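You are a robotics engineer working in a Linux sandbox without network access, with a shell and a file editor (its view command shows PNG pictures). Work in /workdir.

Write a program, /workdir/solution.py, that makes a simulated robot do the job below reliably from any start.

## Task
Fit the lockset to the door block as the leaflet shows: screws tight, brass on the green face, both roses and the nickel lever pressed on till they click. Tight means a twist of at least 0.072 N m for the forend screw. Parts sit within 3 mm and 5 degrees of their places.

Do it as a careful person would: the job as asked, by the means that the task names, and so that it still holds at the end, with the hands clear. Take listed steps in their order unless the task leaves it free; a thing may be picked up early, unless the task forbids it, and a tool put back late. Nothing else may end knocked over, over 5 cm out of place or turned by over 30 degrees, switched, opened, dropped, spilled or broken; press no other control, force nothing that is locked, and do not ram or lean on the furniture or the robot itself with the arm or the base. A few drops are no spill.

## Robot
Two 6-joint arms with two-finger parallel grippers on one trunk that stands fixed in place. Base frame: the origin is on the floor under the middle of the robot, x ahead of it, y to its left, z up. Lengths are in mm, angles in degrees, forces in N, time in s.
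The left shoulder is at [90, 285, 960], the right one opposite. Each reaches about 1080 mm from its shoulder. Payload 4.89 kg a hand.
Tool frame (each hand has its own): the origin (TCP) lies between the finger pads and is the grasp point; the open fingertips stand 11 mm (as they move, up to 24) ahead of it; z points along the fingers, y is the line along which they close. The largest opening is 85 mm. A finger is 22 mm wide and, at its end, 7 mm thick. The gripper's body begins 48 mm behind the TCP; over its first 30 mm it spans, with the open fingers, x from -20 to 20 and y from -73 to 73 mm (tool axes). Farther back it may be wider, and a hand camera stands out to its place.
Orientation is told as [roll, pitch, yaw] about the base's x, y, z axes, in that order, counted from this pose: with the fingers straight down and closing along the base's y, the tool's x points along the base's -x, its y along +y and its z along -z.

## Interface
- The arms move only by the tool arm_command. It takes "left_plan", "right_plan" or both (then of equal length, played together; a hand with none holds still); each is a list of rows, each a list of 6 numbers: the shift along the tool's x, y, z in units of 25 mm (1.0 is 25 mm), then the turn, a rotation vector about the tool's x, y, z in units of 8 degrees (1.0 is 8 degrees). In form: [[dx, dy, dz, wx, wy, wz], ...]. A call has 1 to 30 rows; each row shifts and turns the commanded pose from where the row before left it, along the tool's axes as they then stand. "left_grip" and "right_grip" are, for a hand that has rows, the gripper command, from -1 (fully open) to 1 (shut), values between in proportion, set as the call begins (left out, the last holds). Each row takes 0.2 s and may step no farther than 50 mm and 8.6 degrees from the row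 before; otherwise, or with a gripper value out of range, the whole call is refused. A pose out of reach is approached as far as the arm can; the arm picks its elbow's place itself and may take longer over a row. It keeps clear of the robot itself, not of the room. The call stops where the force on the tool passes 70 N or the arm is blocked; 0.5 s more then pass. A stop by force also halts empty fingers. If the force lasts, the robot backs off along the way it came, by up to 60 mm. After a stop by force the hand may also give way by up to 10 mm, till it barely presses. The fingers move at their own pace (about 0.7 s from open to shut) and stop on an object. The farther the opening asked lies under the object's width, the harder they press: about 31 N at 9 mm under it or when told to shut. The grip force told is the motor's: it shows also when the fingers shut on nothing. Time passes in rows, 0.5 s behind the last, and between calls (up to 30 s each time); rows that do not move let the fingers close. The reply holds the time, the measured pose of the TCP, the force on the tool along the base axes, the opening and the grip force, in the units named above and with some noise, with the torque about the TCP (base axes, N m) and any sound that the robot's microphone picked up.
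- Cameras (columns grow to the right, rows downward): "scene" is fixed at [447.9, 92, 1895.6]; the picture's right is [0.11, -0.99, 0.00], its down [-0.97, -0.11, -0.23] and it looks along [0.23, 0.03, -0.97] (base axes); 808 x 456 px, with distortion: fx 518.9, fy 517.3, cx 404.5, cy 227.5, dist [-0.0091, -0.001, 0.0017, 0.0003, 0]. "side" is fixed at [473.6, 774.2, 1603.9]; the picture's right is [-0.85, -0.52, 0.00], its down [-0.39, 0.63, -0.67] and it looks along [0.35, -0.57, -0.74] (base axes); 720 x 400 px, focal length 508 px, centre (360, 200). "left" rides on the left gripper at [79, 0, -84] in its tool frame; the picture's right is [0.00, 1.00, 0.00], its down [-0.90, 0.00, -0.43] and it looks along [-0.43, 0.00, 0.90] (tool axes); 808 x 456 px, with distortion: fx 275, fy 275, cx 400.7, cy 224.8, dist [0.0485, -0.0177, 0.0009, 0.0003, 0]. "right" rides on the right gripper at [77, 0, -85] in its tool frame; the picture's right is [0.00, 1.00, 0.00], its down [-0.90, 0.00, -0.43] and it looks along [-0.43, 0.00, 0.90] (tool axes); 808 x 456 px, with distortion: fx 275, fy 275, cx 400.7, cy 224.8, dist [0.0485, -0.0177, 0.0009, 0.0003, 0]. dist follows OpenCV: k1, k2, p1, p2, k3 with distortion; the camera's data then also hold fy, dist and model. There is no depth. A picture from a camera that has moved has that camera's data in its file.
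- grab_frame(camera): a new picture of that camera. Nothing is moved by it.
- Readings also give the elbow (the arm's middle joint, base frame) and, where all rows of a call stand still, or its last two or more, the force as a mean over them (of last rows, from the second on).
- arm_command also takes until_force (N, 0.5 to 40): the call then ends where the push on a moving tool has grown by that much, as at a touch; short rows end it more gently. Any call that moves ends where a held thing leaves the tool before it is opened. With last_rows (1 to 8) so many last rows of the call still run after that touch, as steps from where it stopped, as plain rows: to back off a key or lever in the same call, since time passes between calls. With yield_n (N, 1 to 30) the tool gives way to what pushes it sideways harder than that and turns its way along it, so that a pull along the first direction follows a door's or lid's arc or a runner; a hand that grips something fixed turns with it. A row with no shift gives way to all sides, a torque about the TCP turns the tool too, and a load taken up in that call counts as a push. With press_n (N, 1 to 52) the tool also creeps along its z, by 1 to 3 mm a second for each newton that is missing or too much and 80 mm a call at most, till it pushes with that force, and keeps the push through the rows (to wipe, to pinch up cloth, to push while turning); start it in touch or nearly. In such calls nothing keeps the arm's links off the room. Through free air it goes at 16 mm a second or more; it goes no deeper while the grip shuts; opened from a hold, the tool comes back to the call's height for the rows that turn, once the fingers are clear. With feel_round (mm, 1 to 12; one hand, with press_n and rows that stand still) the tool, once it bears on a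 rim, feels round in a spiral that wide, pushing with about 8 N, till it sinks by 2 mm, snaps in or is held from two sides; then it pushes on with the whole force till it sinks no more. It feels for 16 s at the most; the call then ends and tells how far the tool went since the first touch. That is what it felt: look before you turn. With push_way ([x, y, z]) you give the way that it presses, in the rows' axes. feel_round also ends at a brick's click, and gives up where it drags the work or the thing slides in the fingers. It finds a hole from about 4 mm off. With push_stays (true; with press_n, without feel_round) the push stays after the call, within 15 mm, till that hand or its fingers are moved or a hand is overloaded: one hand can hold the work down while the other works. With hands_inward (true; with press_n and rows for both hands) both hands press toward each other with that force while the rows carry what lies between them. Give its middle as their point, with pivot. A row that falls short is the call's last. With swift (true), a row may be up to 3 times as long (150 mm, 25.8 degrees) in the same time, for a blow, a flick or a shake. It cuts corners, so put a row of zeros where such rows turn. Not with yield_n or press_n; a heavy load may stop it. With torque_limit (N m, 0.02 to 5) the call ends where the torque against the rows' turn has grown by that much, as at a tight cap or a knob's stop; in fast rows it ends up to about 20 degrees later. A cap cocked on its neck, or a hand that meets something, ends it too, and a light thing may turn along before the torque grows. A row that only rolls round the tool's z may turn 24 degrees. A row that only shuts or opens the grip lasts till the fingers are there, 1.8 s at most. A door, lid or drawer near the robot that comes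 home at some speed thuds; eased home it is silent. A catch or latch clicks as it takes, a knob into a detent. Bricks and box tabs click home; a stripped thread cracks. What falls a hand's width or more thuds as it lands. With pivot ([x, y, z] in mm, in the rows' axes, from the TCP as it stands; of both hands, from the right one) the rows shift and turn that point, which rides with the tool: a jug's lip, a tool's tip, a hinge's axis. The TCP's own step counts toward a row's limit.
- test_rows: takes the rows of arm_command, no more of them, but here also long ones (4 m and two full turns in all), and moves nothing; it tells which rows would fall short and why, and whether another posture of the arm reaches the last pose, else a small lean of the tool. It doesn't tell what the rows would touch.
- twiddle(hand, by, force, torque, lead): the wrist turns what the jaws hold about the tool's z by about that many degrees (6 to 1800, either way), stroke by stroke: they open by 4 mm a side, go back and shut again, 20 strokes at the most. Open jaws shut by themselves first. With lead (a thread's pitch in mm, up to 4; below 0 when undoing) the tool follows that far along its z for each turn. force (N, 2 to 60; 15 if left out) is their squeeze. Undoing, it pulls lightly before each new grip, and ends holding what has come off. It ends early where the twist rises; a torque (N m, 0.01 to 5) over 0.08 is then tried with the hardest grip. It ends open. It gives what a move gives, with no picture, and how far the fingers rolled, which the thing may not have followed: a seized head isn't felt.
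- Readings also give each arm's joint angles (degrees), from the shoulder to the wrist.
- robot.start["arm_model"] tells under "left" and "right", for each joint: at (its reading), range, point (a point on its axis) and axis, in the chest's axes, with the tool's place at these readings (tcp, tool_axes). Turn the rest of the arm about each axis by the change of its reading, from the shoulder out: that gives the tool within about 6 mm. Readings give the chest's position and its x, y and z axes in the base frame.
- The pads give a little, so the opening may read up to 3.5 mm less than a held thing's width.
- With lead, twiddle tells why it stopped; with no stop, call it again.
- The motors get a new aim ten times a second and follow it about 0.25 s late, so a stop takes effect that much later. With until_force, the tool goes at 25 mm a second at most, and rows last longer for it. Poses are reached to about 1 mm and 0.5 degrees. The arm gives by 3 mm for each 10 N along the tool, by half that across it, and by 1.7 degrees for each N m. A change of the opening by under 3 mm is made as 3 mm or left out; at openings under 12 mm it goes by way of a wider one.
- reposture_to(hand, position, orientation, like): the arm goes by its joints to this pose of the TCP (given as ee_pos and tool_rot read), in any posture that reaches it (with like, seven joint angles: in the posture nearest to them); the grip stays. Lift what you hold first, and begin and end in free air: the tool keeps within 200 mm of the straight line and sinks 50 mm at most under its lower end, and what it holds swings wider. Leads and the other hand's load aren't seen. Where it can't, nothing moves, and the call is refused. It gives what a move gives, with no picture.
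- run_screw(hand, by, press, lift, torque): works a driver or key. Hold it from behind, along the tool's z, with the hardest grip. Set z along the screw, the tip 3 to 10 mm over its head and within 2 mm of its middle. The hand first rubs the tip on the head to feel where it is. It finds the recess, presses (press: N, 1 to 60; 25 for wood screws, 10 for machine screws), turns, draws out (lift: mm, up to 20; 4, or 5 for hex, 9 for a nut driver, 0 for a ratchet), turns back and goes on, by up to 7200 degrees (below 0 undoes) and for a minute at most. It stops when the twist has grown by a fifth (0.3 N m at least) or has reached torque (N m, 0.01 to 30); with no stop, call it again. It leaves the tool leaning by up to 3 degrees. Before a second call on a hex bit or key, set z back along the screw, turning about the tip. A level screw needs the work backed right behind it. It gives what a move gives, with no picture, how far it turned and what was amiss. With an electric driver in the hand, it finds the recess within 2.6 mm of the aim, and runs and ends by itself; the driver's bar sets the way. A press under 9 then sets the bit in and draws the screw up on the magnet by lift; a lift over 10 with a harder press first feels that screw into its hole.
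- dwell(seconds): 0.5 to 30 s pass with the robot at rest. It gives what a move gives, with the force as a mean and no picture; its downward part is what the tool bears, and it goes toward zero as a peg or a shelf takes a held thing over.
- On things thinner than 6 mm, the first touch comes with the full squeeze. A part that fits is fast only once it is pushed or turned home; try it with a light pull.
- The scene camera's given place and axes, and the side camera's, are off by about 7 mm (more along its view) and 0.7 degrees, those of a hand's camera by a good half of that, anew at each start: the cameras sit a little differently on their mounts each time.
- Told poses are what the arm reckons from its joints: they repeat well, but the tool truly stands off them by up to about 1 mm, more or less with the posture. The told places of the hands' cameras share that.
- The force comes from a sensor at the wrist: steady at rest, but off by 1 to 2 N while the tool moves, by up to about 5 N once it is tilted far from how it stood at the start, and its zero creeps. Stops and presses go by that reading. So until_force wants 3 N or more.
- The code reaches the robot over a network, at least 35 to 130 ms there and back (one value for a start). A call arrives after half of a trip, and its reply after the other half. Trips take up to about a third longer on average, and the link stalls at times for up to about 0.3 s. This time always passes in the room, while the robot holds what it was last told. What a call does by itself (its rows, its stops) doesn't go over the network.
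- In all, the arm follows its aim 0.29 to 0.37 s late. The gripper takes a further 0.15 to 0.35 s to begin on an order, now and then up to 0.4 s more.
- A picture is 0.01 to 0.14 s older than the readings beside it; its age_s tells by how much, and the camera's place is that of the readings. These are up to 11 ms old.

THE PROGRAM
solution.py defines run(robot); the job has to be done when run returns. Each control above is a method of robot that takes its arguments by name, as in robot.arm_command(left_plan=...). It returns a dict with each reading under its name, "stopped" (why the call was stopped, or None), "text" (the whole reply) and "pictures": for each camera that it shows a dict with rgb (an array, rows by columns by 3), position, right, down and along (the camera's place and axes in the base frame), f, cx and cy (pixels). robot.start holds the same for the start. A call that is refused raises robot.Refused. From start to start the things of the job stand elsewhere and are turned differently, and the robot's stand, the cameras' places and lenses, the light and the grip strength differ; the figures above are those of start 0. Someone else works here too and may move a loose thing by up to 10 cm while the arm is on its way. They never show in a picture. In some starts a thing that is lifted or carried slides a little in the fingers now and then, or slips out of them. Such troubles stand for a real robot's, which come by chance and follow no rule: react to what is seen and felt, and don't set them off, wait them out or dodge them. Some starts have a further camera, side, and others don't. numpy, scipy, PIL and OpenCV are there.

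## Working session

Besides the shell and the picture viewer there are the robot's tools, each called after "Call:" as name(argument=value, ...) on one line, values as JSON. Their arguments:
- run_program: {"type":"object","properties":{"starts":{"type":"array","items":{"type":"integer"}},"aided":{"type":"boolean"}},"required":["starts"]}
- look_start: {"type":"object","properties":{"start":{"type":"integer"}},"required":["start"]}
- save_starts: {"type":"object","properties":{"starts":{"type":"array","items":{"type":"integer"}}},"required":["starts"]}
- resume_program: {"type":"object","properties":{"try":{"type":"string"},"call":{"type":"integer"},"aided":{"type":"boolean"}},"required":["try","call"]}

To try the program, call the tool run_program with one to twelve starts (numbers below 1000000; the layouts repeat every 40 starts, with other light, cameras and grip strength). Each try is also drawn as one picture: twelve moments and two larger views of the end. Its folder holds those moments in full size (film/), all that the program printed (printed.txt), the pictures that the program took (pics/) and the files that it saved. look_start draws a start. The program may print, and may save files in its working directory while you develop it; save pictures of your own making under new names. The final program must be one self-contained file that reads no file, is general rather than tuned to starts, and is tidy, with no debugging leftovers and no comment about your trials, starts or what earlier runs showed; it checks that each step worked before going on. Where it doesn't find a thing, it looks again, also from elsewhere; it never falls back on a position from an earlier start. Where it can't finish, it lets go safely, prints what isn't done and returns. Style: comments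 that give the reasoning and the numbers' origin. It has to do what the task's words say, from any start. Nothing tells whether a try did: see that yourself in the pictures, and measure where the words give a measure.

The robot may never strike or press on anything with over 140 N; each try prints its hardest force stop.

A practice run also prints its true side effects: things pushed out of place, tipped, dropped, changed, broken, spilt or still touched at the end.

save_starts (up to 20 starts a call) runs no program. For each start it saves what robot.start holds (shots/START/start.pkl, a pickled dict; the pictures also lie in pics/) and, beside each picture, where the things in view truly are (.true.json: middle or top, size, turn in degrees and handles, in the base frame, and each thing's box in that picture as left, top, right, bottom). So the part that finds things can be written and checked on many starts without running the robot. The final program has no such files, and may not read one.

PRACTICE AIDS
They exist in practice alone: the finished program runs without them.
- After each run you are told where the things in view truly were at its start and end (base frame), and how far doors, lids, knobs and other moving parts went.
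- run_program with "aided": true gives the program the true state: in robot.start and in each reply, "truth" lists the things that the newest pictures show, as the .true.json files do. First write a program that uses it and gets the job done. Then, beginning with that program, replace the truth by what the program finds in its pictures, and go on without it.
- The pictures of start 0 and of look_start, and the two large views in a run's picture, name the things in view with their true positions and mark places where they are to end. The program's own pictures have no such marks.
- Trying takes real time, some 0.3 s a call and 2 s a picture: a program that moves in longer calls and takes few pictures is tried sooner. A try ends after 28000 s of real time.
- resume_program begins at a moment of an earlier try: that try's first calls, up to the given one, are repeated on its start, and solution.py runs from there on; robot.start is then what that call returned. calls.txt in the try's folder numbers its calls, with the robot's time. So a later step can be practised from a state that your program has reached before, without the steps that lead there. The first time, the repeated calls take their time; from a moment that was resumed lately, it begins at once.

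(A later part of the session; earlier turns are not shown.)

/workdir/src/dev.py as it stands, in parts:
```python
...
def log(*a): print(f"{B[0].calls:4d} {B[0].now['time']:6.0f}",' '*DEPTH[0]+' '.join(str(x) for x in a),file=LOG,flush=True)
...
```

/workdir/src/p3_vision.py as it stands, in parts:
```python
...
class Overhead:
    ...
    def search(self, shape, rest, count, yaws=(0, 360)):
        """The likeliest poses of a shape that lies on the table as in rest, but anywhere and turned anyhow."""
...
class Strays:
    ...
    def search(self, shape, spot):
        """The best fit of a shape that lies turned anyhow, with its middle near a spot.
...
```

```bash
cd /workdir; cat src/p1_arm.py | sed -n 1,140p; cat src/p4_motion.py; cat src/dev.py
```

```text
# ---------------------------------------------------------------------------
# The arms.  The lengths and ranges are those of robot.start["arm_model"]; the
# left arm is the mirror image of the right one.
# ---------------------------------------------------------------------------

ARM_BASE = np.array([60.0, -420.0, 960.0])
UPPER_ARM, FOREARM, WRIST_OUT, WRIST_ON, TOOL_LENGTH = 425.0, 392.0, 134.0, 100.0, 242.0
# The shoulder's ranges are cut to the space before the robot, and the fifth
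# joint's so that the wrist keeps to one posture, well off its singularities.
JOINT_RANGE = np.array([[-75, 100], [-60, 112], [10, 160], [-63, 270], [12, 164], [-172, 172]], float)
TOOL_AT_ZERO = np.array([[-1.0, 0, 0], [0, 0, 1], [0, 1, 0]])
MIRROR = np.diag([1.0, -1, 1, 1])
TOOL_DOWN = np.diag([-1.0, 1, -1])


def spin(axis, radians):
    """Rotation matrices about one of the base's axes, for an array of angles."""
    i, j = (axis + 1) % 3, (axis + 2) % 3
    out = np.zeros(np.shape(radians) + (3, 3))
    out[..., axis, axis] = 1
    out[..., i, i] = out[..., j, j] = np.cos(radians)
    out[..., j, i] = np.sin(radians)
    out[..., i, j] = -np.sin(radians)
    return out


def forward(hand, joints):
    """For rows of joint angles: the arm's seven corner points, and the tool's pose."""
    q = np.radians(np.atleast_2d(joints))
    axes = spin(2, q[:, 0])
    across = axes[:, :, 1]
    axes = axes @ spin(1, q[:, 1])
    elbow = ARM_BASE + UPPER_ARM * axes[:, :, 2]
    axes = axes @ spin(1, q[:, 2])
    wrist = elbow + FOREARM * axes[:, :, 2]
    axes = axes @ spin(1, -q[:, 3])
    last = wrist + WRIST_OUT * across + WRIST_ON * axes[:, :, 0]
    axes = axes @ spin(0, -q[:, 4])
    tool = np.tile(np.eye(4), (len(q), 1, 1))
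    tool[:, :3, 3] = last + TOOL_LENGTH * axes[:, :, 1]
    tool[:, :3, :3] = axes @ spin(1, q[:, 5]) @ TOOL_AT_ZERO
    points = np.stack([ARM_BASE + 138 * across, elbow + 138 * across, elbow + 7 * across,
                       wrist + 7 * across, wrist + WRIST_OUT * across, last, tool[:, :3, 3]], 1)
    if hand == "left":
        return points * [1, -1, 1], MIRROR @ tool @ MIRROR
    return points, tool


def joints_for(hand, tool):
    """The joint angles for one or many tool poses; NaN where the arm is too short."""
    if hand == "left":
        tool = MIRROR @ tool @ MIRROR
    last = tool[..., :3, 3] - TOOL_LENGTH * tool[..., :3, 2] - ARM_BASE
    with np.errstate(invalid="ignore"):
        radial = np.sqrt(last[..., 0] ** 2 + last[..., 1] ** 2 - WRIST_OUT ** 2)
        q1 = np.arctan2(last[..., 1], last[..., 0]) - np.arctan2(WRIST_OUT, radial)
        m = spin(2, -q1) @ tool[..., :3, :3] @ TOOL_AT_ZERO.T
        q5 = np.arccos(np.clip(m[..., 1, 1], -1, 1))
        pitch = np.arctan2(-m[..., 0, 1], -m[..., 2, 1])
        q6 = np.arctan2(-m[..., 1, 0], m[..., 1, 2])
        out, up = radial - WRIST_ON * np.cos(pitch), last[..., 2] + WRIST_ON * np.sin(pitch)
        q3 = np.arccos((out ** 2 + up ** 2 - UPPER_ARM ** 2 - FOREARM ** 2) / (2 * UPPER_ARM * FOREARM))
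        q2 = np.arctan2(out, up) - np.arctan2(FOREARM * np.sin(q3), UPPER_ARM + FOREARM * np.cos(q3))
    joints = np.degrees(np.stack([q1, q2, q3, q2 + q3 - pitch, q5, q6], -1))
    joints[..., 3] = (joints[..., 3] + 76) % 360 - 76
    return joints


def leeway(joints):
    """Degrees left to the nearest end of a joint's range; negative out of reach."""
    room = np.minimum(joints - JOINT_RANGE[:, 0], JOINT_RANGE[:, 1] - joints).min(-1)
    return np.nan_to_num(room, nan=-99.0)


def link_balls():
    """Balls along the links, as weights of the corner points, and their radii, which were measured in pictures."""
    weights, radii = [], []
    for a, b, first, last, count, radius in (
            (0, 1, 0.15, 1.0, 7, 56), (2, 1, 0.1, 1.25, 3, 62), (2, 3, 0.12, 0.9, 8, 58), (2, 3, 1.03, 1.03, 1, 58),
            (3, 4, 0.2, 0.7, 3, 44), (4, 5, -0.25, 0.75, 4, 44), (5, 6, -0.1, 0.2, 4, 41)):
        for share in np.linspace(first, last, count):
            weights.append(np.eye(7)[a] * (1 - share) + np.eye(7)[b] * share)
            radii.append(radius)
    return np.array(weights), np.array(radii, float)


LINK_WEIGHTS, LINK_RADII = link_balls()
LONG_LINKS = 18  # so many of these balls make up the upper arm, the elbow and the forearm
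FINGER_BALLS = 18  # so many of a hand's balls make up the two fingers' ends


def fingertip(opening):
    """How far the fingertips stand ahead of the TCP: they swing on links 57 mm long."""
    return 24.1 - 57 + math.sqrt(57 ** 2 - (opening / 2 - 6) ** 2)


def hand_balls(opening):
    """The gripper with its camera as balls (x, y, z, radius), in the tool's axes.

    Each radius includes the berth that this piece is to be given: next to none
    at the fingertips, more farther back, where an error of angle counts.
    """
    tip, half = fingertip(opening), opening / 2
    finger = [(x, half + 3.5, tip - 3.5, 3.5) for x in (-7.5, 0, 7.5)]
    finger += [(x, half + 6.5, tip - back, 7) for x in (-4.5, 4.5) for back in (12, 22, 32)]
    finger += [(x, half + out, tip - 45, 11) for x in (-5, 5) for out in (10, 22)]
    outer = 52 + 0.14 * opening
    finger += [(0, (half + 22 + outer) / 2, (tip - 113) / 2, 19), (0, outer - 4, -74, 22)]
    balls = [(x, side * y, z, r) for x, y, z, r in finger for side in (-1, 1)]
    balls += [(0, y, -68, 24) for y in (-22, 0, 22)] + [(0, y, -98, 38) for y in (-20, 20)]
    balls += [(0, 0, -130, 47), (0, 0, -162, 48), (-40, 0, -104, 30), (55, 0, -108, 22), (88, 0, -98, 29)]
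    return np.array(balls, float)


def hand_solids(opening):
    """What of the gripper can stand in a camera's line of sight."""
    tip, half = fingertip(opening), opening / 2
    solids = [box((-22, 22), (-66, 66), (-100, -46)), bar((0, 0, -260), (0, 0, -95), 80)]
    for side in (0, 180):
        solids += [s.at(turn(Z, side)) for s in (
            box((-11.5, 11.5), (half - 0.3, half + 8), (tip - 38, tip + 0.5)),
            box((-11.5, 11.5), (half + 6, half + 14), (tip - 38, tip - 5)),
            box((-16, 16), (half, half + 36), (-50, tip - 36)))]
    return solids


def arm_solids(hand, joints, tool, opening):
    """What of an arm can stand in a camera's line of sight."""
    points = forward(hand, joints)[0][0]
    links = [bar(points[a], points[b], diameter) for a, b, diameter in (
        (0, 1, 115), (1, 2, 125), (2, 3, 90), (3, 4, 95), (4, 5, 95))]
    return links + [s.at(tool) for s in hand_solids(opening)]


# ---------------------------------------------------------------------------
# Moving without touching anything.
# ---------------------------------------------------------------------------

# The trunk and the beam that bears the arms, and the table as an endless slab.
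FIXED = [bar((0, 0, 0), (0, 0, 1050), 400), box((-150, 180), (-500, 500), (700, 900)),
         box((250, 3000), (-3000, 3000), (0, TABLE))]
JOINT_COST = np.array([1.6, 1.6, 1.2, 0.8, 0.8, 0.5])  # about how far a degree moves things


def arm_balls(hand, joints, tool_balls):
    """Centres (for each row of joints) and radii of the balls of an arm and its hand."""
    points, tool = forward(hand, joints)
    return (np.concatenate([LINK_WEIGHTS @ points, carry(tool, tool_balls[:, :3])], 1),
            np.r_[LINK_RADII + 8, tool_balls[:, 3]])


class Space:
    """What one arm, with these balls riding on its tool, has to keep clear of."""

    def __init__(self, hand, tool_balls, solids, other=None):
        self.hand, self.tool_balls, self.solids, self.other = hand, tool_balls, Solids(solids), other

    def clearance(self, joints, grasping=False):
        """The narrowest gap for each row of joint angles; negative where it touches.

        In a grasp the fingers are placed far more exactly than the rest, so their gaps
        then count several times over, and those of the links less than half.
        """
        centres, radii = arm_balls(self.hand, joints, self.tool_balls)
        first = 7  # the upper arm stays far from everything but the other arm
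        gaps = self.solids.distance(centres[:, first:]) - radii[first:]
        riding = len(LINK_RADII)
        if grasping:
            links, fingers, _ = np.split(gaps, [riding - first, riding - first + FINGER_BALLS], axis=1)
            links[links > 0] *= 0.4
            fingers *= 10
        gap = gaps.min(1)
        own = np.linalg.norm(centres[:, riding:, None] - centres[:, None, 2:LONG_LINKS:2], axis=-1)
        gap = np.minimum(gap, (own - radii[riding:, None] - radii[2:LONG_LINKS:2]).min((1, 2)) + 10)
        if self.other is not None:
            between = cdist(centres.reshape(-1, 3), self.other[:, :3]) - self.other[:, 3]
            gap = np.minimum(gap, (between.min(1).reshape(len(centres), -1) - radii).min(1))
        return gap

    def route(self, start, goal, known, rng, over=None):
        """Joint angles to pass through from start to goal, or None.

        The shortest way through a cloud of postures, the known ones among them, is sought,
        and its legs are only tested when they come up.  The berth narrows toward the two
        ends as far as these themselves are hemmed in.  If over is a box, the tool stays
        in it, or as near to it as at the ends.
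        """
        ends = np.array([start, goal])
        end_gap, end_tool = self.clearance(ends), forward(self.hand, ends)[1]
        over = over and Solids([over])

        def free(joints, berth):
            places = forward(self.hand, joints)[1][:, :3, 3]
            away = cdist(places, end_tool[:, :3, 3])
            clear = self.clearance(joints) >= np.minimum(berth, (end_gap - 1.5 + berth / 120 * away).min(1))
            return clear & (not over or over.distance(places) < max(0, *over.distance(end_tool[:, :3, 3]) + 10))

        def leg_free(a, b, berth):
            count = math.ceil(np.abs((b - a) * JOINT_COST).max() * 9 / berth) + 2
            return free(np.linspace(a, b, count), berth).all()

        if leg_free(start, goal, 18):
            return ends
        lifted = joints_for(self.hand, np.array([
            shift(-inward, 0, up) @ tool @ shift(0, 0, -back) for tool in end_tool
            for up, back, inward in ((0, 50, 0), (0, 110, 0), (60, 0, 0), (60, 50, 20), (130, 0, 30),
                                     (130, 60, 60), (220, 40, 120), (60, 120, 100))]))
        # The rounds without a random spread find the way back out of a narrow place, which a crowd would hide.
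        for spread, berth in ((12, 18), (30, 18), (0, 10), (16, 10), (24, 10), (0, 5)):
            nodes = np.r_[known, lifted]
            if spread:
                between = start + rng.uniform(-0.1, 1.1, (150, 6)) * (goal - start) + rng.normal(0, spread, (150, 6))
                by_the_ends = np.repeat(ends, 30, 0) + rng.normal(0, spread / 2, (60, 6))
                nodes = np.r_[nodes, between - [0, 10, 0, 0, 0, 0], by_the_ends]
            nodes = nodes[leeway(nodes) > 0]
            nodes = np.r_[ends, nodes[free(nodes, berth)]]
            cost = cdist(nodes * JOINT_COST, nodes * JOINT_COST) + 3
            tested = set()
            for _ in range(400):
                length, before = dijkstra(cost, indices=0, return_predecessors=True)
                if not np.isfinite(length[1]):
                    break
                path = [1]
                while path[0]:
                    path.insert(0, before[path[0]])
                for a, b in zip(path, path[1:]):
                    if (a, b) not in tested and not leg_free(nodes[a], nodes[b], berth):
                        cost[a, b] = cost[b, a] = 0
                        break
                    tested.add((a, b))
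                else:
                    return nodes[path]
        return None


class Arms:
    """The robot's controls, in poses."""

    def __init__(self, robot):
        self.robot, self.now = robot, robot.start
        self.snaps = 0    # how many snaps have been heard so far

    def call(self, control, **arguments):
        try:
            reply = getattr(self.robot, control)(**arguments)
        except self.robot.Refused as refusal:
            raise Trouble(f"the robot refused {control}: {refusal}") from refusal
        self.now = {**self.now, **reply}
        self.snaps += any(sound in str(reply.get("heard")) for sound in ("snap", "click"))
        return reply

    def tool(self, hand):
        pose = shift(self.now[hand + "_ee_pos"])
        pose[:3, :3] = Rotation.from_euler("xyz", self.now[hand + "_tool_rot"], degrees=True).as_matrix() @ TOOL_DOWN
        return pose

    def joints(self, hand):
        return np.delete(np.array(self.now[hand + "_joint angles"], float), 2)

    def opening(self, hand):
        return self.now[hand + "_opening"]

    def play(self, hand, poses, opening=None, still=1, start=None, **options):
        """Send the tool through these poses, one row each.  Returns why it stopped, or None.

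        Rows count from the commanded pose: start tells that pose where a load holds the tool off it.
        """
        poses = [self.tool(hand) if start is None else start, *poses]
        rows = [(step_of(inv(a) @ b) / [25, 25, 25, 8, 8, 8]).tolist() for a, b in zip(poses, poses[1:])]
        rows += [[0.0] * 6] * still
        if opening is not None:
            options[hand + "_grip"] = float(np.clip(1 - 2 * opening / 85, -1, 1))
        for first in range(0, len(rows), 30):
            reply = self.call("arm_command", **{hand + "_plan": rows[first:first + 30]}, **options)
            if reply["stopped"] or "out of reach" in reply["text"]:
                return reply["stopped"] or "out of reach"
        return None

    def grip(self, hand, opening):
        self.play(hand, [], opening)
        return self.opening(hand)

    def straight(self, hand, pose, step=20.0, **options):
        distance, angle = apart(self.tool(hand), pose)
        count = max(1, math.ceil(distance / step), math.ceil(angle / 6))
        return self.play(hand, line(self.tool(hand), pose, count), **options)

    def settle(self, hand, pose, point=None, **options):
        """Go to a pose as exactly as can be.  Returns why the hand stopped, or None.

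        The tool stands on a grid of about 1.1 mm and half a degree.  So a small error is
        only corrected in part, lest it hop to and fro; and what is left, square to the
        z axis of the pose point (in the tool's axes), is taken out there by a slight turn.
        """
        stopped = self.straight(hand, pose, 5.0, still=2, **options)
        for _ in range(3):
            if not stopped and apart(self.tool(hand), pose)[0] > 0.8:
                stopped = self.play(hand, line(self.tool(hand), pose, 5)[2:3], still=2, **options)
        for _ in range(2 * (point is not None)):
            error = carry(inv(self.tool(hand) @ point), (pose @ point)[:3, 3])[:2]
            if not stopped and np.linalg.norm(error) > 0.25:
                swing = np.cross(point[:3, 3], point[:3, :2].T) * math.pi / 180
                degrees = swing.T @ np.linalg.solve(swing @ swing.T + 0.02 * np.eye(2), error)
                stopped = self.play(hand, [self.tool(hand) @ pose_of(np.r_[0 * Z, degrees])], still=2, **options)
        return stopped

    def press(self, hand, way, force, rows=8, **options):
        """Press along a way, given in the base frame."""
        push_way = (way @ self.tool(hand)[:3, :3]).tolist()
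        return self.play(hand, [], still=rows, press_n=force, push_way=push_way, **options)

    def follow(self, hand, path, opening=None):
        """Go through these joint angles, in rows as long as the robot takes them.

        The arm follows late, and would cut the corners if it did not pause at each.
        """
        poses = []
        start = joints_for(hand, self.tool(hand))
        for a, b in zip([start, *path[1:-1]], path[1:]):
            count = max(1, math.ceil(np.abs(b - a).max() / 8))
            while True:
                leg = forward(hand, np.linspace(a, b, count + 1))[1]
                steps = np.array([apart(p, q) for p, q in zip(leg, leg[1:])])
                excess = (steps / [45, 8]).max()
                if excess <= 1:
                    break
                count = math.ceil(count * excess)
            poses += [*leg[1:], leg[-1], leg[-1]]
        return self.play(hand, poses, opening, still=0)

# ---- DEV ----
import pickle,time,traceback
np.set_printoptions(precision=1,suppress=True,linewidth=250)
CEN={'brass lever':(45.5,0,-15.5),'nickel lever':(45.5,0,27.75),'thumbturn cylinder':(0,0,-9),'mortise lock':(0,0,-30.3),'forend screw':(0,0,-12),'brass rose':(0,0,5),'nickel rose':(0,0,5),'leaflet':(96,0,0),'tool block':(42,0,159),'slotted block':(0,0,22),'drilled block':(0,0,9)}
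GRIP=[]; LOG=open('log.txt','w'); DEPTH=[0]; B=[None]
def log(*a): print(f"{B[0].calls:4d} {B[0].now['time']:6.0f}",' '*DEPTH[0]+' '.join(str(x) for x in a),file=LOG,flush=True)
def short(x):
    if isinstance(x,Part): return x.name
    if isinstance(x,np.ndarray) and x.shape==(4,4): return str(x[:3,3])
    if isinstance(x,Grasp): return f'G(w{x.width:.0f} z{x.pose[:3,2].round(2).tolist()} f{int(x.fits)})'
    if isinstance(x,Fit): return f'Fit({x.pose[:3,3]} {x.share:.2f} n{x.count})'
    if isinstance(x,(float,np.floating)): return f'{x:.1f}'
    if isinstance(x,Picture): return f'pic{x.n}{x.hand[0]}'
    if isinstance(x,(list,tuple)): return '['+' '.join(short(y) for y in x[:4])+']'
    if isinstance(x,np.ndarray) and x.size>6: return 'arr'
    return str(x)
_fit=fit; FITS=[]
def fit(shape,pose,pictures,spread,others=(),axes=None):
    f=_fit(shape,pose,pictures,spread,others,axes); FITS.append((f,pose,shape,pictures,spread,list(others),axes)); del FITS[:-20]; return f
class Dev(Fitter):
    calls=0; npic=0
    def __init__(s,robot):
        B[0]=s; s.truths={}; s.shots=[]; s.cases=[]; super().__init__(robot)
    def call(s,control,**a):
        s.calls+=1
        try: r=super().call(control,**a)
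        except Trouble as e:
            h=a.get('hand') or ('left' if 'left_plan' in a else 'right'); log('!! SLIP?',h,s.tool(h)[:3,3],'door',carry(inv(s.door),s.tool(h)[:3,3]),s.now.get('stopped'),s.now.get('heard'),[l[:40] for l in s.now['text'].split('\n') if 'row' in l],len(a.get(h+'_plan',[]))); raise
        finally:
            for t in s.now.get('truth',[]) if control=='grab_frame' else []:
                L=s.truths.setdefault(t['name'],[])
                if t['name']!='forend screw': L.clear()
                L[:]=[t]+[u for u in L if np.linalg.norm(np.subtract(t['centre'],u['centre']))>3]
        if control!='grab_frame':
            keys=('time','left_','right_','chest','left j','right j','pictures','truth')
            ex=' | '.join(l for l in r['text'].split('\n') if not l.startswith(keys))
            ex=ex.replace('the force on the tool changed by as much as was asked; the commanded pose now lies on the row\'s line, as far along as the tool got','TOUCH')
            h=a.get('hand') or ('left' if 'left_plan' in a else 'right')
            GRIP.append(r[h+'_grip_force'])
            if ex.strip() or 'press_n' in a: log('*',h[0],s.tool(h)[:3,3],'F',r[h+'_contact_force'],'T',r[h+'_ft_torque'][2],'op',s.opening(h),ex[:330])
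        return r
    def snap(s,h):
        p=super().snap(h); p.n=s.npic; s.npic+=1
        shot=dict(s.now['pictures'][h]); shot['rgb']=cv2.imencode('.png',shot['rgb'])[1]
        s.shots.append((h,shot,[(x.pose,x.size,x.corner) for x in p.robot_solids])); return p
    def err(s,part,pose):
        n='forend screw' if part.shape is SCREW else part.name; m='electric cross screwdriver' if n=='tool block' else n
        if pose is None or n not in CEN or not s.truths.get(m): return ''
        c=carry(pose,CEN[n]); return 'E'+str(min((c-t['centre'] for t in s.truths[m]),key=np.linalg.norm))
    def state(s):
        return dict(door=s.door,mounts=s.mounts,lenses=s.lenses,glare=s.glare,unknown=s.unknown,parts=[(p.pose,p.fitted,p.fast,p.lost_at) for p in s.parts+s.furniture])
    def dump(s): pickle.dump(dict(shots=s.shots,cases=s.cases,state=s.state(),truths=s.truths),open('dump.pkl','wb'))
def wrap(name):
    f=getattr(Fitter,name)
    def g(s,*a,**k):
        part=next((x for x in a if isinstance(x,Part)),None); quiet=name in ('twist','remeasure','stayed','gauge','register','refit','push','ratchet','feel_head','chain','seek','grip')
        if name=='fit_part' and not any(s.held(h) for h in HANDS): pickle.dump(s.state(),open(f'state{s.calls}.pkl','wb'))
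        if not quiet: log('>',name,*[short(x) for x in a])
        DEPTH[0]+=1
        try: r=f(s,*a,**k)
        except Trouble as e: log('!',name,e); raise
        finally: DEPTH[0]-=1
        if name in ('gauge','register','refit','inspect'):
            F,pose,shape,pics,spread,others,axes=FITS[-1] if FITS else (None,)*7
            if F is not None: s.cases.append(dict(kind=name,part=part.name,pose=pose,fit=F.pose,share=F.share,pics=[(p.n,p.pose) for p in pics],spread=spread,axes=axes,others=[(x.pose,x.size,x.corner) for x in others],shape=([(x.pose,x.size,x.corner) for x in shape.solids],[(x.pose,x.size,x.corner) for x in shape.marks])))
            c=f'c{len(s.cases)-1}'
            if name=='refit': log('refit',part.name,c,short(a[1]),short(r),s.err(part,r.pose))
            elif name=='register': log('reg',c,short(a[0]),f'{F.share:.2f} n{F.count}',step_of(inv(axes)@r@axes))
            elif name=='gauge': log('gauge',c,short(a[1]),f'{F.share:.2f} n{F.count} step',step_of(inv(pose)@F.pose),'rel',step_of(inv(min(s.homes(part),key=lambda H:apart(H,F.pose)[1]))@F.pose),s.err(part,F.pose))
            else: log('inspect',c,short(r),f'{F.share:.2f} n{F.count}',s.err(part,part.pose),[t['centre'] for t in s.truths.get(part.name,[])])
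        elif name=='seek': log('seek',part.name,len(a[1]),short(part.pose),s.err(part,part.pose))
        elif name=='remeasure': log('remeasure',short(a[1]),short(a[2]),short(r),'tilt',short(np.degrees(np.arccos(np.clip(r.pose[2,2],-1,1)))),s.err(part,r.pose))
        elif name=='ratchet':
            T=s.robot.grab_frame(camera=a[0]).get('truth',[]); s.calls+=1; log(name,*a[2:5],'=',r,'n',len(s.lows),'hops',s.hops,'lean %.1f door %.2f low %.2f..%.2f fxy %.1f'%(s.lean,DOORZ[0],min(s.lows,default=9),max(s.lows[-8:],default=9),max(s.fxy[-8:],default=0)),'g',max(GRIP[-6:]),[t['yaw'] for t in T if 'forend screw' in t['name'] and np.linalg.norm(np.subtract(t['centre'],a[1][4,:3,3]))<60])
        elif name=='twist': log('twist',short(r),f'{FITS[-1][0].share:.2f} n{FITS[-1][0].count}',[t['centre'] for t in s.truths.get(part.name,[])])
        elif name=='feel_head': log(name,'%.2f'%r,'top %.2f'%(r+a[1][4,2,3]-fingertip(0)))
        elif name=='chain': log('chain',short(r[0]),''.join(x[0][0] for x in r[1] or []))
        elif quiet: log(name,*[short(x) for x in a],'=',short(r))
        return r
    setattr(Dev,name,g)
_settle=Fitter.settle
def settle(s,h,pose,point=None,**o):
    r=_settle(s,h,pose,point,**o); log('settle',step_of(inv(pose@(np.eye(4) if point is None else point))@s.tool(h)@(np.eye(4) if point is None else point)),r); return r
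Dev.settle=settle
for n in 'survey seek remeasure stayed find refit register gauge inspect take put lay_down hand_over aim push insert press_on press_home ratchet feel_head tighten twist fasten slide clear_way make_room fit_part chain grip'.split(): wrap(n)
_fd=Fitter.feel_door; DOORZ=[None]
def feel_door(s,h,stroke):
    r=_fd(s,h,stroke); DOORZ[0]=r; s.lows=[]; s.hops=0; s.fz=[]; s.fxy=[]; s.lean=np.degrees(np.arccos(min(-stroke[0,2,2],1))); return r
Dev.feel_door=feel_door
_play=Fitter.play; HOV=[0]
def play(s,h,poses,*a,**k):
    r=_play(s,h,poses,*a,**k); F=s.now[h+'_contact_force']
    if k.get('start') is not None or HOV[0]:
        kind='hop' if HOV[0] else 'ret' if 'until_force' in k else 'stroke'; s.hops+=HOV[0]; low=lowest(s.tool(h))-DOORZ[0]
        if kind=='stroke': s.lows.append(low); s.fxy.append(np.hypot(*F[:2]))
        log('grip c',kind,'low %.2f'%low,(s.tool(h)-poses[-1])[:2,3],F,s.now[h+'_ft_torque'][2],s.opening(h))
    return r
Dev.play=play
_hover=Fitter.hover
def hover(s,*a):
    HOV[0]=1
    try: _hover(s,*a)
    finally: HOV[0]=0
Dev.hover=hover
_cand=candidates
def candidates(shape,*a,**k):
    r=_cand(shape,*a,**k); log('cand',[f'{f.share:.2f}@{carry(f.pose,shape.middle)[:2].round()}' for f in r[:4]]); return r
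STATE=None; CALL0=0
def run(robot):
    b=Dev(robot) if STATE is None else None; t=time.process_time()
    try:
        if STATE is not None:
            st=pickle.loads(STATE); robot.start.setdefault('pictures',{}); b=Dev(robot); b.calls+=CALL0
            for p,v in zip(b.parts+b.furniture,st.pop('parts')): p.pose,p.fitted,p.fast,p.lost_at=v
            st.pop('block_was',0); b.__dict__.update(st); b.survey=lambda:None; fp=b.fit_part; done=[p for p in b.parts if p.fitted and p.fast]
            b.fit_part=lambda p: None if p in done else fp(p)
        left=b.work(); print('LEFT',left,'time',b.now['time'],'calls',b.calls,'pics',b.npic,'cpu',round(time.process_time()-t))
        if b.truths:
            b.call('grab_frame',camera='scene'); bad=[]
            for p in b.parts:
                e=b.err(p,b.door@p.home); v=np.array([float(x) for x in e[2:-1].split()]) if e else np.ones(3)*99
                if np.linalg.norm(v)>2.6: bad.append(p.name+e)
            print('OFF',bad,'grip',max(GRIP,default=0))
    except Exception: print(traceback.format_exc())
    b.dump()
```

```bash
cd /workdir; cat lg; awk '$1>=384 && $1<=404' runs/078_start106/log.txt | cut -c1-600; sed -n 383,404p runs/078_start106/calls.txt | cut -c1-400
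```

```text
#!/bin/sh
# lg RUN_startK [from] [to] : log without the routine lines
awk -v a=${2:-0} -v b=${3:-99999} '$1>=a && $1<=b' /workdir/runs/$1/log.txt | grep -v -E ' (cand|settle|reg |grip |> clear_way|> aim|> fasten|> inspect|> press_home)' | sed -E 's/ +/ /g; s/stopped in row [0-9]+ \((left|right) hand\): //; s/forend //; s/\[ /[/g' | cut -c1-${W:-170}
 385    826   ratchet 0.5 16 0.18 = False n 16 hops 27 lean 0.0 door 900.31 low -0.05..0.73 fxy 1.3 g 28.0 [81.0]
 386    827    grip right 14.0 = 13.6
 387    829    settle [-0.7  0.2 -0.3  0.2 -0.1  0.1] None
 388    832    * r [837.5 -69.6 924.5] F [0.2, 0.4, 2.1] T 0.0 op 13.6 stopped in row 11 (right hand): TOUCH
 391    837    grip c ret low 3.07 [-0.4  0.1] [0.6, 0.5, 1.1] 0.0 13.6
 392    838    grip c hop low 1.07 [0.2 0.4] [0.9, 0.5, 1.5] 0.0 13.6
 393    840    grip c hop low 1.17 [0.  0.2] [1.1, 0.7, 1.1] 0.0 13.6
 394    841    grip c hop low 1.07 [-0.7 -0.9] [0.4, 0.8, 1.2] 0.0 13.6
 395    843    grip c hop low 0.07 [0.6 0.6] [1.0, 0.6, 1.4] 0.01 13.6
 396    844    grip c hop low 0.07 [-0.5 -0.3] [0.8, 0.5, 1.2] -0.01 13.6
 397    846    grip c hop low 0.87 [-0.1 -0.2] [1.0, 1.1, 0.7] 0.0 13.6
 398    847    grip c hop low 0.13 [0.1 0.3] [0.3, 0.5, 1.6] 0.0 13.6
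 399    848    * r [840.2 -70.3 924.5] F [-0.2, 0.6, 3.5] T -0.01 op 13.6 stops so far: 1, the hardest at 108 N | stopped in row 1 (right hand): the force on the tool passed its limit at 108 N (the readings are from after the stop); the commanded pose is now the measured one
 399    848    grip c hop low -0.20 [ 2.3 -0.6] [-0.2, 0.6, 3.5] -0.01 13.6
 400    849    * r [838.7 -69.3 924.7] F [-0.3, 1.1, 2.3] T 0.02 op 13.6 stops so far: 1, the hardest at 108 N
 400    849    grip c hop low 0.16 [-0.1  0.7] [-0.3, 1.1, 2.3] 0.02 13.6
 401    851    * r [838.  -70.  924.6] F [1.3, 1.1, 1.9] T 0.0 op 13.6 stops so far: 1, the hardest at 108 N
 401    851    grip c hop low 0.23 [-0.2 -0.4] [1.3, 1.1, 1.9] 0.0 13.6
 402    852     * r [837.9 -69.8 924.6] F [0.7, 1.9, 1.4] T -0.02 op 8.8 stops so far: 1, the hardest at 108 N
 402    852    grip right 0 = 8.8
 403    853    * r [837.9 -69.8 924.6] F [1.2, 1.1, 0.9] T -0.03 op 8.8 stops so far: 1, the hardest at 108 N | stopped in row 3 (right hand): the torque grew by the amount asked; the commanded pose is now the measured one
 403    853    grip c stroke low 0.25 [-0. -0.] [1.2, 1.1, 0.9] -0.03 8.8
 404    855     * r [837.9 -69.8 924.6] F [0.7, 0.9, 1.1] T 0.0 op 13.6 stops so far: 1, the hardest at 108 N
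 404    855    grip right 14.0 = 13.6
383 825.0 s arm_command
384 826.2 s arm_command
385 826.3 s grab_frame
386 827.2 s arm_command
387 828.7 s arm_command
388 831.5 s arm_command
389 832.8 s arm_command
390 833.9 s arm_command
391 836.8 s arm_command
392 838.3 s arm_command
393 839.8 s arm_command
394 841.2 s arm_command
395 842.7 s arm_command
396 844.2 s arm_command
397 845.7 s arm_command
398 847.1 s arm_command
399 847.8 s arm_command
400 849.3 s arm_command
401 850.8 s arm_command
402 852.0 s arm_command
403 853.4 s arm_command
404 854.7 s arm_command
```

```bash
cd /workdir; grep -l "passed its limit" runs/*/log.txt | head -30; for f in $(grep -l "passed its limit" runs/0[5-7]*/log.txt); do echo == $f; grep -B6 -A1 "passed its limit" $f | cut -c1-260; done | tail -120
```

```text
runs/052_start4/log.txt
runs/053_start23/log.txt
runs/058_start23/log.txt
runs/070_start25/log.txt
runs/078_start106/log.txt
== runs/052_start4/log.txt
 384   1029    grip left 0 = 8.9
 386   1037    grip left 15 = 15.2
 388   1044    grip left 0 = 8.9
 390   1053    grip left 15 = 15.2
 392   1060    grip left 0 = 8.9
 394   1068    grip left 15 = 15.2
 395   1071    * l [701.5  80.3 924.1] F [0.1, 0.7, 2.5] T -0.01 op 8.9 stops so far: 1, the hardest at 70 N | stopped in row 12 (left hand): the force on the tool passed its limit at 70 N (the readings are from after the stop); the commanded pose is now the m
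 396   1072     * l [701.5  80.3 924.1] F [-1.5, -1.6, 1.3] T 0.01 op 8.9 stops so far: 1, the hardest at 70 N | stopped in row 1 (left hand): the held thing left the tool; the commanded pose is now the measured one
== runs/053_start23/log.txt
 547   1192   feel_head right [752.  -21.1 927.5] = -0.0
 549   1195    settle [-0.4  0.3  0.1 -0.1  0.1  0.1] None
 551   1198    grip right 0 = 8.7
 553   1202    grip right 14 = 14.3
 555   1207    grip right 0 = 8.7
 557   1211    grip right 14 = 14.3
 558   1214    * r [751.8 -21.4 924.1] F [0.3, 1.4, 5.2] T -0.04 op 14.3 stops so far: 1, the hardest at 70 N | stopped in row 12 (right hand): the force on the tool passed its limit at 70 N (the readings are from after the stop); the commanded pose is now the
 559   1215    * r [751.7 -21.6 931. ] F [0.6, 0.4, -0.2] T -0.03 op 14.3 stops so far: 1, the hardest at 70 N
== runs/058_start23/log.txt
 593   1276    grip right 14 = 13.7
 593   1276    grip c 14 [-0.0, -0.2, 0.2] [-0.3, -0.3, -3.0] [0.5, -0.8, 2.2] [752.5 -20.4]
 595   1280    grip right 0 = 8.7
 595   1280    grip c 0 [0.1, -0.1, 0.1] [0.1, -0.1, -3.0] [0.6, -0.1, -0.2] [752.5 -20.4]
 597   1284    grip right 14 = 13.2
 597   1284    grip c 14 [0.0, 0.2, 0.1] [0.2, -0.2, -3.0] [1.4, 1.5, 2.4] [752.5 -20.5]
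 598   1288    * r [755.  -19.7 924.1] F [-3.0, -0.8, 6.5] T 0.01 op 13.7 stops so far: 1, the hardest at 172 N | stopped in row 12 (right hand): the force on the tool passed its limit at 172 N (the readings are from after the stop); the commanded pose is now 
 599   1289    * r [754.3 -20.1 931.6] F [0.9, 0.2, -0.3] T -0.03 op 13.7 stops so far: 1, the hardest at 172 N
== runs/070_start25/log.txt
 670   1431    settle [-0.2  0.  -0.2 -0.3  0.  -0.2] None
 671   1434    * l [702.3  80.  924.4] F [-0.1, -0.2, -0.5] T 0.01 op 13.6 stopped in row 11 (left hand): TOUCH
 674   1439    grip c ret low 3.32 [0.1 0.2] [0.4, -0.1, -2.4] 0.02 13.6
 675   1441    grip c hop low 1.28 [-0.2  0. ] [0.0, 0.0, -2.0] 0.0 13.6
 676   1442    grip c hop low 0.81 [-0.2 -0.1] [-0.3, 0.1, -1.4] 0.01 13.6
 677   1444    grip c hop low 0.71 [ 0.6 -0. ] [-0.1, 0.3, -1.8] 0.01 13.6
 678   1446    * l [702.2  80.2 924.5] F [-2.9, -0.2, 4.4] T 0.05 op 13.6 stops so far: 1, the hardest at 70 N | stopped in row 4 (left hand): the force on the tool passed its limit at 70 N (the readings are from after the stop); the commanded pose is now the 
 678   1446    grip c hop low 0.21 [-0.   0.2] [-2.9, -0.2, 4.4] 0.05 13.6
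== runs/078_start106/log.txt
 393    840    grip c hop low 1.17 [0.  0.2] [1.1, 0.7, 1.1] 0.0 13.6
 394    841    grip c hop low 1.07 [-0.7 -0.9] [0.4, 0.8, 1.2] 0.0 13.6
 395    843    grip c hop low 0.07 [0.6 0.6] [1.0, 0.6, 1.4] 0.01 13.6
 396    844    grip c hop low 0.07 [-0.5 -0.3] [0.8, 0.5, 1.2] -0.01 13.6
 397    846    grip c hop low 0.87 [-0.1 -0.2] [1.0, 1.1, 0.7] 0.0 13.6
 398    847    grip c hop low 0.13 [0.1 0.3] [0.3, 0.5, 1.6] 0.0 13.6
 399    848    * r [840.2 -70.3 924.5] F [-0.2, 0.6, 3.5] T -0.01 op 13.6 stops so far: 1, the hardest at 108 N | stopped in row 1 (right hand): the force on the tool passed its limit at 108 N (the readings are from after the stop); the commanded pose is now t
 399    848    grip c hop low -0.20 [ 2.3 -0.6] [-0.2, 0.6, 3.5] -0.01 13.6
```

```bash
cd /workdir; cat > tmp/hops.py <<'E'
import re,glob,numpy as np
H=[];S=[];n=0;R=[]
for f in sorted(glob.glob('/workdir/runs/07[0-9]*/log.txt')+glob.glob('/workdir/runs/06[89]*/log.txt')):
    n+=1; prev=None
    for l in open(f):
        m=re.search(r'grip c (\w+) low (\S+) \[(.*?)\] \[(.*?)\]',l)
        if m:
            k,low=m[1],float(m[2]); F=[float(x) for x in m[4].split(',')]
            if k=='hop': H.append((low,prev))
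            if k=='stroke': S.append(low)
            if k=='ret': R.append(low)
            prev=low
print(n,len(H),len(S))
H=np.array(H,float);S=np.array(S);R=np.array(R)
b=np.arange(-.5,1.6,.1)
print(b.round(1));print(np.histogram(H[:,0],b)[0]);print(np.histogram(S,b)[0]);print(np.histogram(R,b)[0])
E
python tmp/hops.py; ./sc 078_start106 078_start105 078_start107 | cut -c1-200
```

```text
55 3497 4862
[-0.5 -0.4 -0.3 -0.2 -0.1 -0.   0.1  0.2  0.3  0.4  0.5  0.6  0.7  0.8
  0.9  1.   1.1  1.2  1.3  1.4  1.5]
[  0   2   4  14  49 122 232 280 306 366 303 327 264 245 161 150 105  71
  61  72]
[  0   1   0   1  14  71 279 526 708 572 360 181 111 107  83  77  71 100
  89  92]
[  0   0   1   3  15  77 171 368 487 427 351 247 178 158 114 112  78  81
  97  96]
== 078_start106
106 > tighten far screw
113 feel_head 5.52 top 909.02
282 ratchet 0.5 39 0.09 = True n 34 hops 26 lean 0.0 door 900.25 low 0.22..0.69 fxy 2.9 g 28.0 [95.0]
286 feel_head 0.26 top 904.32
385 ratchet 0.5 16 0.18 = False n 16 hops 27 lean 0.0 door 900.31 low -0.05..0.73 fxy 1.3 g 28.0 [81.0]
406 ratchet 0.5 3 0.09 = True n 1 hops 10 lean 0.0 door 900.22 low 0.25..0.25 fxy 1.6 g 27.7 [79.0]
411 feel_head 0.09 top 904.12
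431 > tighten near screw
437 feel_head 5.32 top 908.82
596 ratchet 0.5 38 0.09 = True n 35 hops 12 lean 0.0 door 900.37 low 0.28..0.61 fxy 2.3 g 28.3 [164.0]
600 feel_head 0.14 top 904.32
684 ratchet 0.5 16 0.18 = False n 16 hops 12 lean 0.0 door 900.29 low 0.16..0.55 fxy 1.4 g 27.5 [151.0]
698 ratchet 0.5 3 0.09 = True n 1 hops 3 lean 0.0 door 900.25 low 0.68..0.68 fxy 0.4 g 27.8 [151.0]
702 feel_head 0.16 top 904.22
== 078_start105
87 > tighten far screw
94 feel_head 5.22 top 908.72
257 ratchet 0.5 37 0.09 = True n 35 hops 15 lean 0.0 door 900.00 low 0.21..0.71 fxy 1.8 g 39.8 [-124.0]
261 feel_head -0.09 top 903.72
338 ratchet 0.5 16 0.18 = False n 16 hops 4 lean 0.0 door 899.91 low 0.24..0.34 fxy 1.3 g 39.8 [-132.0]
351 ratchet 0.5 3 0.09 = True n 1 hops 2 lean 0.0 door 899.87 low 0.55..0.55 fxy 1.3 g 40.5 [-132.0]
357 feel_head 0.04 top 903.72
415 > tighten near screw
422 feel_head 5.02 top 908.52
578 ratchet 0.5 36 0.09 = True n 35 hops 9 lean 0.0 door 900.01 low 0.21..0.44 fxy 1.7 g 40.0 [138.0]
582 feel_head -0.10 top 903.72
681 ratchet 0.5 16 0.18 = False n 16 hops 27 lean 0.0 door 900.06 low 0.04..0.41 fxy 2.3 g 39.7 [127.0]
703 ratchet 0.5 3 0.09 = True n 2 hops 7 lean 0.0 door 899.89 low 0.13..0.33 fxy 0.9 g 39.9 [127.0]
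707 feel_head 0.12 top 903.82
== 078_start107
92 > tighten far screw
101 feel_head 5.12 top 908.62
267 ratchet 0.5 36 0.09 = True n 35 hops 16 lean 0.0 door 899.88 low 0.08..0.38 fxy 1.5 g 38.1 [131.0]
271 feel_head 0.22 top 903.92
347 ratchet 0.5 16 0.18 = False n 16 hops 3 lean 0.0 door 899.97 low 0.42..0.52 fxy 1.4 g 37.8 [113.0]
361 ratchet 0.5 3 0.09 = True n 1 hops 3 lean 0.0 door 899.98 low 0.71..0.71 fxy 0.4 g 38.0 [113.0]
365 feel_head 0.12 top 903.92
408 > tighten near screw
415 feel_head 5.12 top 908.62
570 ratchet 0.5 36 0.09 = True n 35 hops 8 lean 0.0 door 900.15 low 0.10..0.46 fxy 1.8 g 37.7 [-165.0]
574 feel_head -0.14 top 903.82
665 ratchet 0.5 16 0.18 = False n 16 hops 17 lean 0.0 door 900.05 low 0.06..0.47 fxy 1.5 g 37.9 [-174.0]
679 ratchet 0.5 3 0.09 = True n 1 hops 2 lean 0.0 door 899.84 low 0.44..0.44 fxy 0.8 g 38.1 [-174.0]
683 feel_head 0.27 top 903.92
```

```bash
cd /workdir; cat > tmp/hops2.py <<'E'
import re,glob,numpy as np,sys
seqs=[]
for f in sorted(glob.glob('/workdir/runs/07[1-9]*/log.txt')):
    cur=[]
    for l in open(f):
        m=re.search(r'grip c (\w+) low (\S+) \[(.*?)\] \[(.*?)\]',l)
        if m:
            k,low=m[1],float(m[2])
            if k=='ret': cur=[low]
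            elif k=='hop': cur.append(low)
            elif k=='stroke': seqs.append((f.split('/')[-2],cur,low))
n=np.array([len(s[1])-1 for s in seqs]); print(np.bincount(n))
for s in seqs:
    if len(s[1])>=10: print(s[0],' '.join('%.2f'%x for x in s[1]),'| %.2f'%s[2])
# last landing vs stroke end
d=np.array([(s[1][-1],s[2]) for s in seqs]); d=d[d[:,0]<0.9]; print(np.histogram(d[:,0],np.arange(-.3,1,.1))[0]); print((d[:,1]-d[:,0]).mean(),(d[:,1]-d[:,0]).std())
E
python tmp/hops2.py
```

```text
[2077  499  262  143   56   33   21   11    5    2   12]
071_start37 0.28 0.28 0.01 1.11 0.38 0.18 0.18 0.28 0.98 0.51 | 0.43
071_start39 0.84 0.54 0.28 0.24 0.14 0.99 0.22 0.12 0.22 0.22 0.22 | 0.24
071_start7 0.28 1.18 0.08 0.18 0.08 0.48 1.10 0.28 0.28 0.13 0.18 | 0.26
077_start1 0.26 0.17 1.37 0.17 0.77 0.27 0.17 1.07 0.16 0.77 0.16 | 0.30
077_start12 0.23 0.13 1.03 -0.09 1.01 0.13 0.93 0.49 -0.11 -0.04 0.76 | 0.49
077_start12 0.21 0.21 0.09 0.06 0.76 0.27 1.22 0.02 1.12 0.27 0.22 | 0.14
077_start14 1.47 0.17 -0.05 1.05 -0.11 1.07 0.05 0.21 0.29 0.89 0.59 | 0.27
077_start3 0.20 0.29 0.39 0.20 0.03 1.37 0.13 0.83 0.30 0.09 0.69 | 0.44
077_start3 0.23 1.13 0.13 0.83 0.83 -0.07 0.13 0.27 0.93 0.83 0.63 | 0.08
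077_start3 0.71 0.79 -0.09 0.09 0.81 -0.01 0.28 0.89 1.00 0.29 0.51 | 0.41
077_start4 0.83 0.83 0.13 0.10 0.73 0.73 1.22 0.12 0.25 0.75 0.72 | 0.63
078_start104 3.10 1.60 0.70 0.80 0.70 -0.10 0.80 0.00 0.90 0.80 0.40 | 0.40
078_start106 0.22 0.22 0.72 0.16 0.82 0.22 0.18 0.28 0.98 0.68 | 0.69
078_start106 3.07 1.07 1.17 1.07 0.07 0.07 0.87 0.13 -0.20 0.16 0.23 | 0.25
[  0   0   0   0   2  43 458 439 423 278  71  61]
-0.11260281690140846 0.20926696338384626
```

```bash
cd /workdir; for k in 104 110; do echo == $k; n=$(grep -n "fit_part nickel lever" runs/078_start$k/log.txt | head -1 | cut -d: -f1); tail -n +$n runs/078_start$k/log.txt | grep -v -E ' (cand|reg |> clear_way|> aim)' | sed -E 's/ +/ /g' | cut -c1-200 | tail -45; cat runs/078_start$k/printed.txt | tail -3; done; ls runs/078_start104
```

```text
== 104
 749 1612 grip right 0 = 19.2
 750 1613 grip left 30.7 = 30.7
 751 1615 chain 22.0 r
 751 1615 > insert nickel lever
 757 1638 gauge c73 [pic68l pic69r] 0.67 n315 step [ 0.1 -0.7 -0.6 -0.6 0.1 -0.8] rel [-0. -0.5 37. -0.8 -0.2 -0.2] E[-0.3 -0.7 0.4]
 760 1652 > press_on brass lever left 40.0
 762 1659 * l [750.7 243.9 845.8] F [1.0, 1.8, -1.5] T -0.03 op 0.0 stopped in row 10 (left hand): TOUCH
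 763 1662 * l [751.4 243.4 847. ] F [-2.1, 39.1, -1.4] T -0.16 op 0.0 
 764 1662 twist 0.7 0.57 n133 [[749.0, 146.0, 797.0]]
 765 1664 settle [-0. 0.1 0.3 0. -0.1 0. ] None
 766 1666 * r [748.8 38. 853.6] F [-0.9, 1.4, -0.6] T 0.09 op 18.7 stopped in row 5 (right hand): TOUCH
 766 1666 push nickel lever [749.5 97.6 844.2] 8 = 19.0
 767 1686 * r [747.5 55.3 853.9] F [3.0, -9.0, -1.6] T 0.0 op 18.7 the right tool went since the first touch: [-1.7, 0.9, 0.2]
 768 1687 * r [747.7 55.3 853.7] F [1.7, -1.8, -1.7] T 0.12 op 18.7 stopped in row 3 (right hand): TOUCH
 768 1687 push nickel lever [749.5 97.6 844.2] 8 = 2.1
 769 1689 * r [748.3 56.8 853.6] F [-2.3, -23.6, 0.1] T 0.25 op 18.7 heard: snap
 769 1689 push nickel lever [749.5 97.6 844.2] 24.0 = 0.8
 770 1690 grip right 34.7 = 35.3
 771 1692 > fasten nickel lever
 773 1694 > inspect nickel lever
 778 1707 inspect c77 1.8 0.63 n281 E[-0.9 -1.3 1.2] [[750.0, 69.0, 797.0]]
 781 1718 refit slotted block c78 [pic73l] Fit([840.7 269.9 720.2] 0.97 n106) E[-0.4 -0.4 0.2]
 781 1718 > slide slotted block arr arr
 781 1718 > take slotted block left G(w60 z[0.0, 0.0, -1.0] f1) [840.7 269.9 720.2]
 783 1722 refit slotted block c79 [pic74l] Fit([841.5 269.3 719.9] 0.97 n158) E[ 0.4 -0.9 -0.1]
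 786 1728 grip left 0 = 60.0
 788 1731 * l [770.4 268.2 760.4] F [2.9, 0.0, -0.8] T 0.16 op 60.0 heard: pop | stopped in row 5 (left hand): TOUCH
 788 1731 > put slotted block [825.3 267.9 718. ]
 789 1732 * l [770.9 268.3 759.8] F [1.4, 0.1, 0.6] T 0.04 op 60.0 heard: snap | stopped in row 3 (left hand): TOUCH
 790 1734 grip left 72 = 72.5
 793 1740 refit slotted block c80 [pic75l] Fit([824.7 267.3 719.8] 0.96 n106) E[-0.3 -0.8 -0.2]
 795 1742 refit slotted block c81 [pic76l] Fit([824.5 267.8 720.1] 0.97 n106) E[-0.5 -0.4 0.1]
 795 1742 > slide slotted block arr arr
 795 1742 > take slotted block left G(w60 z[0.0, 0.0, -1.0] f1) [824.5 267.8 720.1]
 797 1746 refit slotted block c82 [pic77l] Fit([825.3 267.3 720.4] 0.97 n111) E[ 0.3 -0.8 0.4]
 800 1752 grip left 0 = 60.0
 802 1757 > put slotted block [760.9 264.5 721.3]
 803 1758 * l [815.5 259.7 760.6] F [0.8, 0.2, -0.8] T 0.0 op 60.0 stopped in row 3 (left hand): TOUCH
 804 1760 grip left 72 = 72.5
 807 1764 refit slotted block c83 [pic78l] Fit([760.4 264.1 720.3] 0.97 n108) E[ 0.3 -0.9 0.3]
 809 1765 refit slotted block c84 [pic79l] Fit([760.1 263.7 720.1] 0.98 n108) E[ 0.1 -1.3 0.1]
 809 1765 > fit_part thumbturn cylinder
 809 1765 > fasten thumbturn cylinder
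 809 1765 > inspect thumbturn cylinder
 813 1775 inspect c87 0.7 0.63 n257 E[-0.9 -1.4 1.7] [[693.0, 117.0, 842.0]]
LEFT [] time 1781.1 calls 814 pics 82 cpu 71
OFF ['nickel leverE[-2.9  0.5  1.2]'] grip 45.6
== 110
 811 1716 > fit_part nickel lever
 811 1716 chain 8.0 lr
 811 1716 > take nickel lever left G(w19 z[0.42, -0.91, 0.0] f0) [ 742.2 -147.2 729.8]
 813 1720 refit tool block c64 [pic64l] Fit([ 912. -224.9 719.9] 0.94 n91) E[ 2.2 -0.5 0.1]
 813 1720 refit nickel lever c65 [pic64l] Fit([ 742.3 -147.4 730.7] 0.71 n196) E[0.8 0.3 1.1]
 816 1725 grip left 0 = 18.8
 817 1727 chain 8.0 lr
 817 1727 > hand_over nickel lever right G(w19 z[0.5, 0.0, -0.87] f1) [697.1 2.1 828.2]
 819 1729 gauge c66 [pic65l] 0.70 n260 step [-1. -1.4 0.1 -1.9 0.5 -0.6] rel [ 15.7 -105.6 97.4 7.7 -42.5 67.8] E[0.4 0.6 0.1]
 822 1735 gauge c67 [pic66l pic67r] 0.64 n342 step [ 0.1 -0.4 -0.2 1. -0.1 1. ] rel [ 15.7 -105.7 97.5 8.2 -42.1 69.1] E[ 0.5 0.7 -0.6]
 825 1740 grip right 0 = 18.8
 826 1741 grip left 30.7 = 31.2
 827 1743 chain 18.7 r
 827 1743 > insert nickel lever
 832 1758 gauge c70 [pic68l pic69r] 0.70 n221 step [ 1.7 0.5 -0.4 0.3 -1.9 -0.5] rel [ 1.4 0. 36.5 0.3 -2.3 -0.1] E[ 0. -0.2 -1.5]
 834 1766 > press_on brass lever left 40.0
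 836 1773 * l [800.6 244.3 845.6] F [-0.9, -0.9, -3.5] T 0.02 op 0.0 stopped in row 9 (left hand): TOUCH
 837 1776 * l [801.6 243.7 846.7] F [-5.7, 41.6, -3.2] T -0.09 op 0.0 
 838 1776 twist 1.0 0.61 n130 [[799.0, 146.0, 797.0]]
 839 1778 settle [-0.1 0.3 0.3 0.1 -0. 0. ] None
 840 1779 * r [799.1 31.2 847.2] F [2.1, 1.9, -4.9] T 0.43 op 18.8 stopped in row 5 (right hand): TOUCH
 840 1779 push nickel lever [800.3 98.6 843.8] 8 = 18.1
 841 1799 * r [797.9 47.7 846.9] F [4.9, -8.0, 1.6] T 0.5 op 18.8 the right tool went since the first touch: [-1.4, 2.6, -0.7]
 842 1800 * r [798.3 48. 846.9] F [2.7, -1.5, -2.9] T 0.44 op 18.8 stopped in row 3 (right hand): TOUCH
 842 1800 push nickel lever [800.3 98.6 843.8] 8 = 1.3
 843 1802 * r [799. 48.9 847.3] F [-1.3, -21.8, -2.5] T 0.63 op 18.8 heard: snap
 843 1802 push nickel lever [800.3 98.6 843.8] 24.0 = 0.4
 844 1803 grip right 34.7 = 35.2
 845 1804 > fasten nickel lever
 847 1807 > inspect nickel lever
 852 1823 inspect c74 1.6 0.71 n283 E[-1.8 0.5 0.7] [[802.0, 69.0, 797.0]]
 855 1833 refit slotted block c75 [pic73l] Fit([868.8 373.9 719.7] 0.98 n106) E[-0.2 0.8 -0.3]
 855 1833 > fit_part thumbturn cylinder
 855 1833 > fasten thumbturn cylinder
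 855 1833 > inspect thumbturn cylinder
 859 1843 inspect c78 0.6 0.64 n258 E[-0.8 0.4 1.2] [[744.0, 117.0, 842.0]]
LEFT [] time 1848.5 calls 860 pics 76 cpu 55
OFF ['nickel leverE[-1.8  2.1  0.7]'] grip 40.5
calls.txt
dump.pkl
film
film.png
log.txt
pics
printed.txt
solution.py
state314.pkl
state52.pkl
state610.pkl
state630.pkl
state654.pkl
state675.pkl
state735.pkl
state76.pkl
state809.pkl
```

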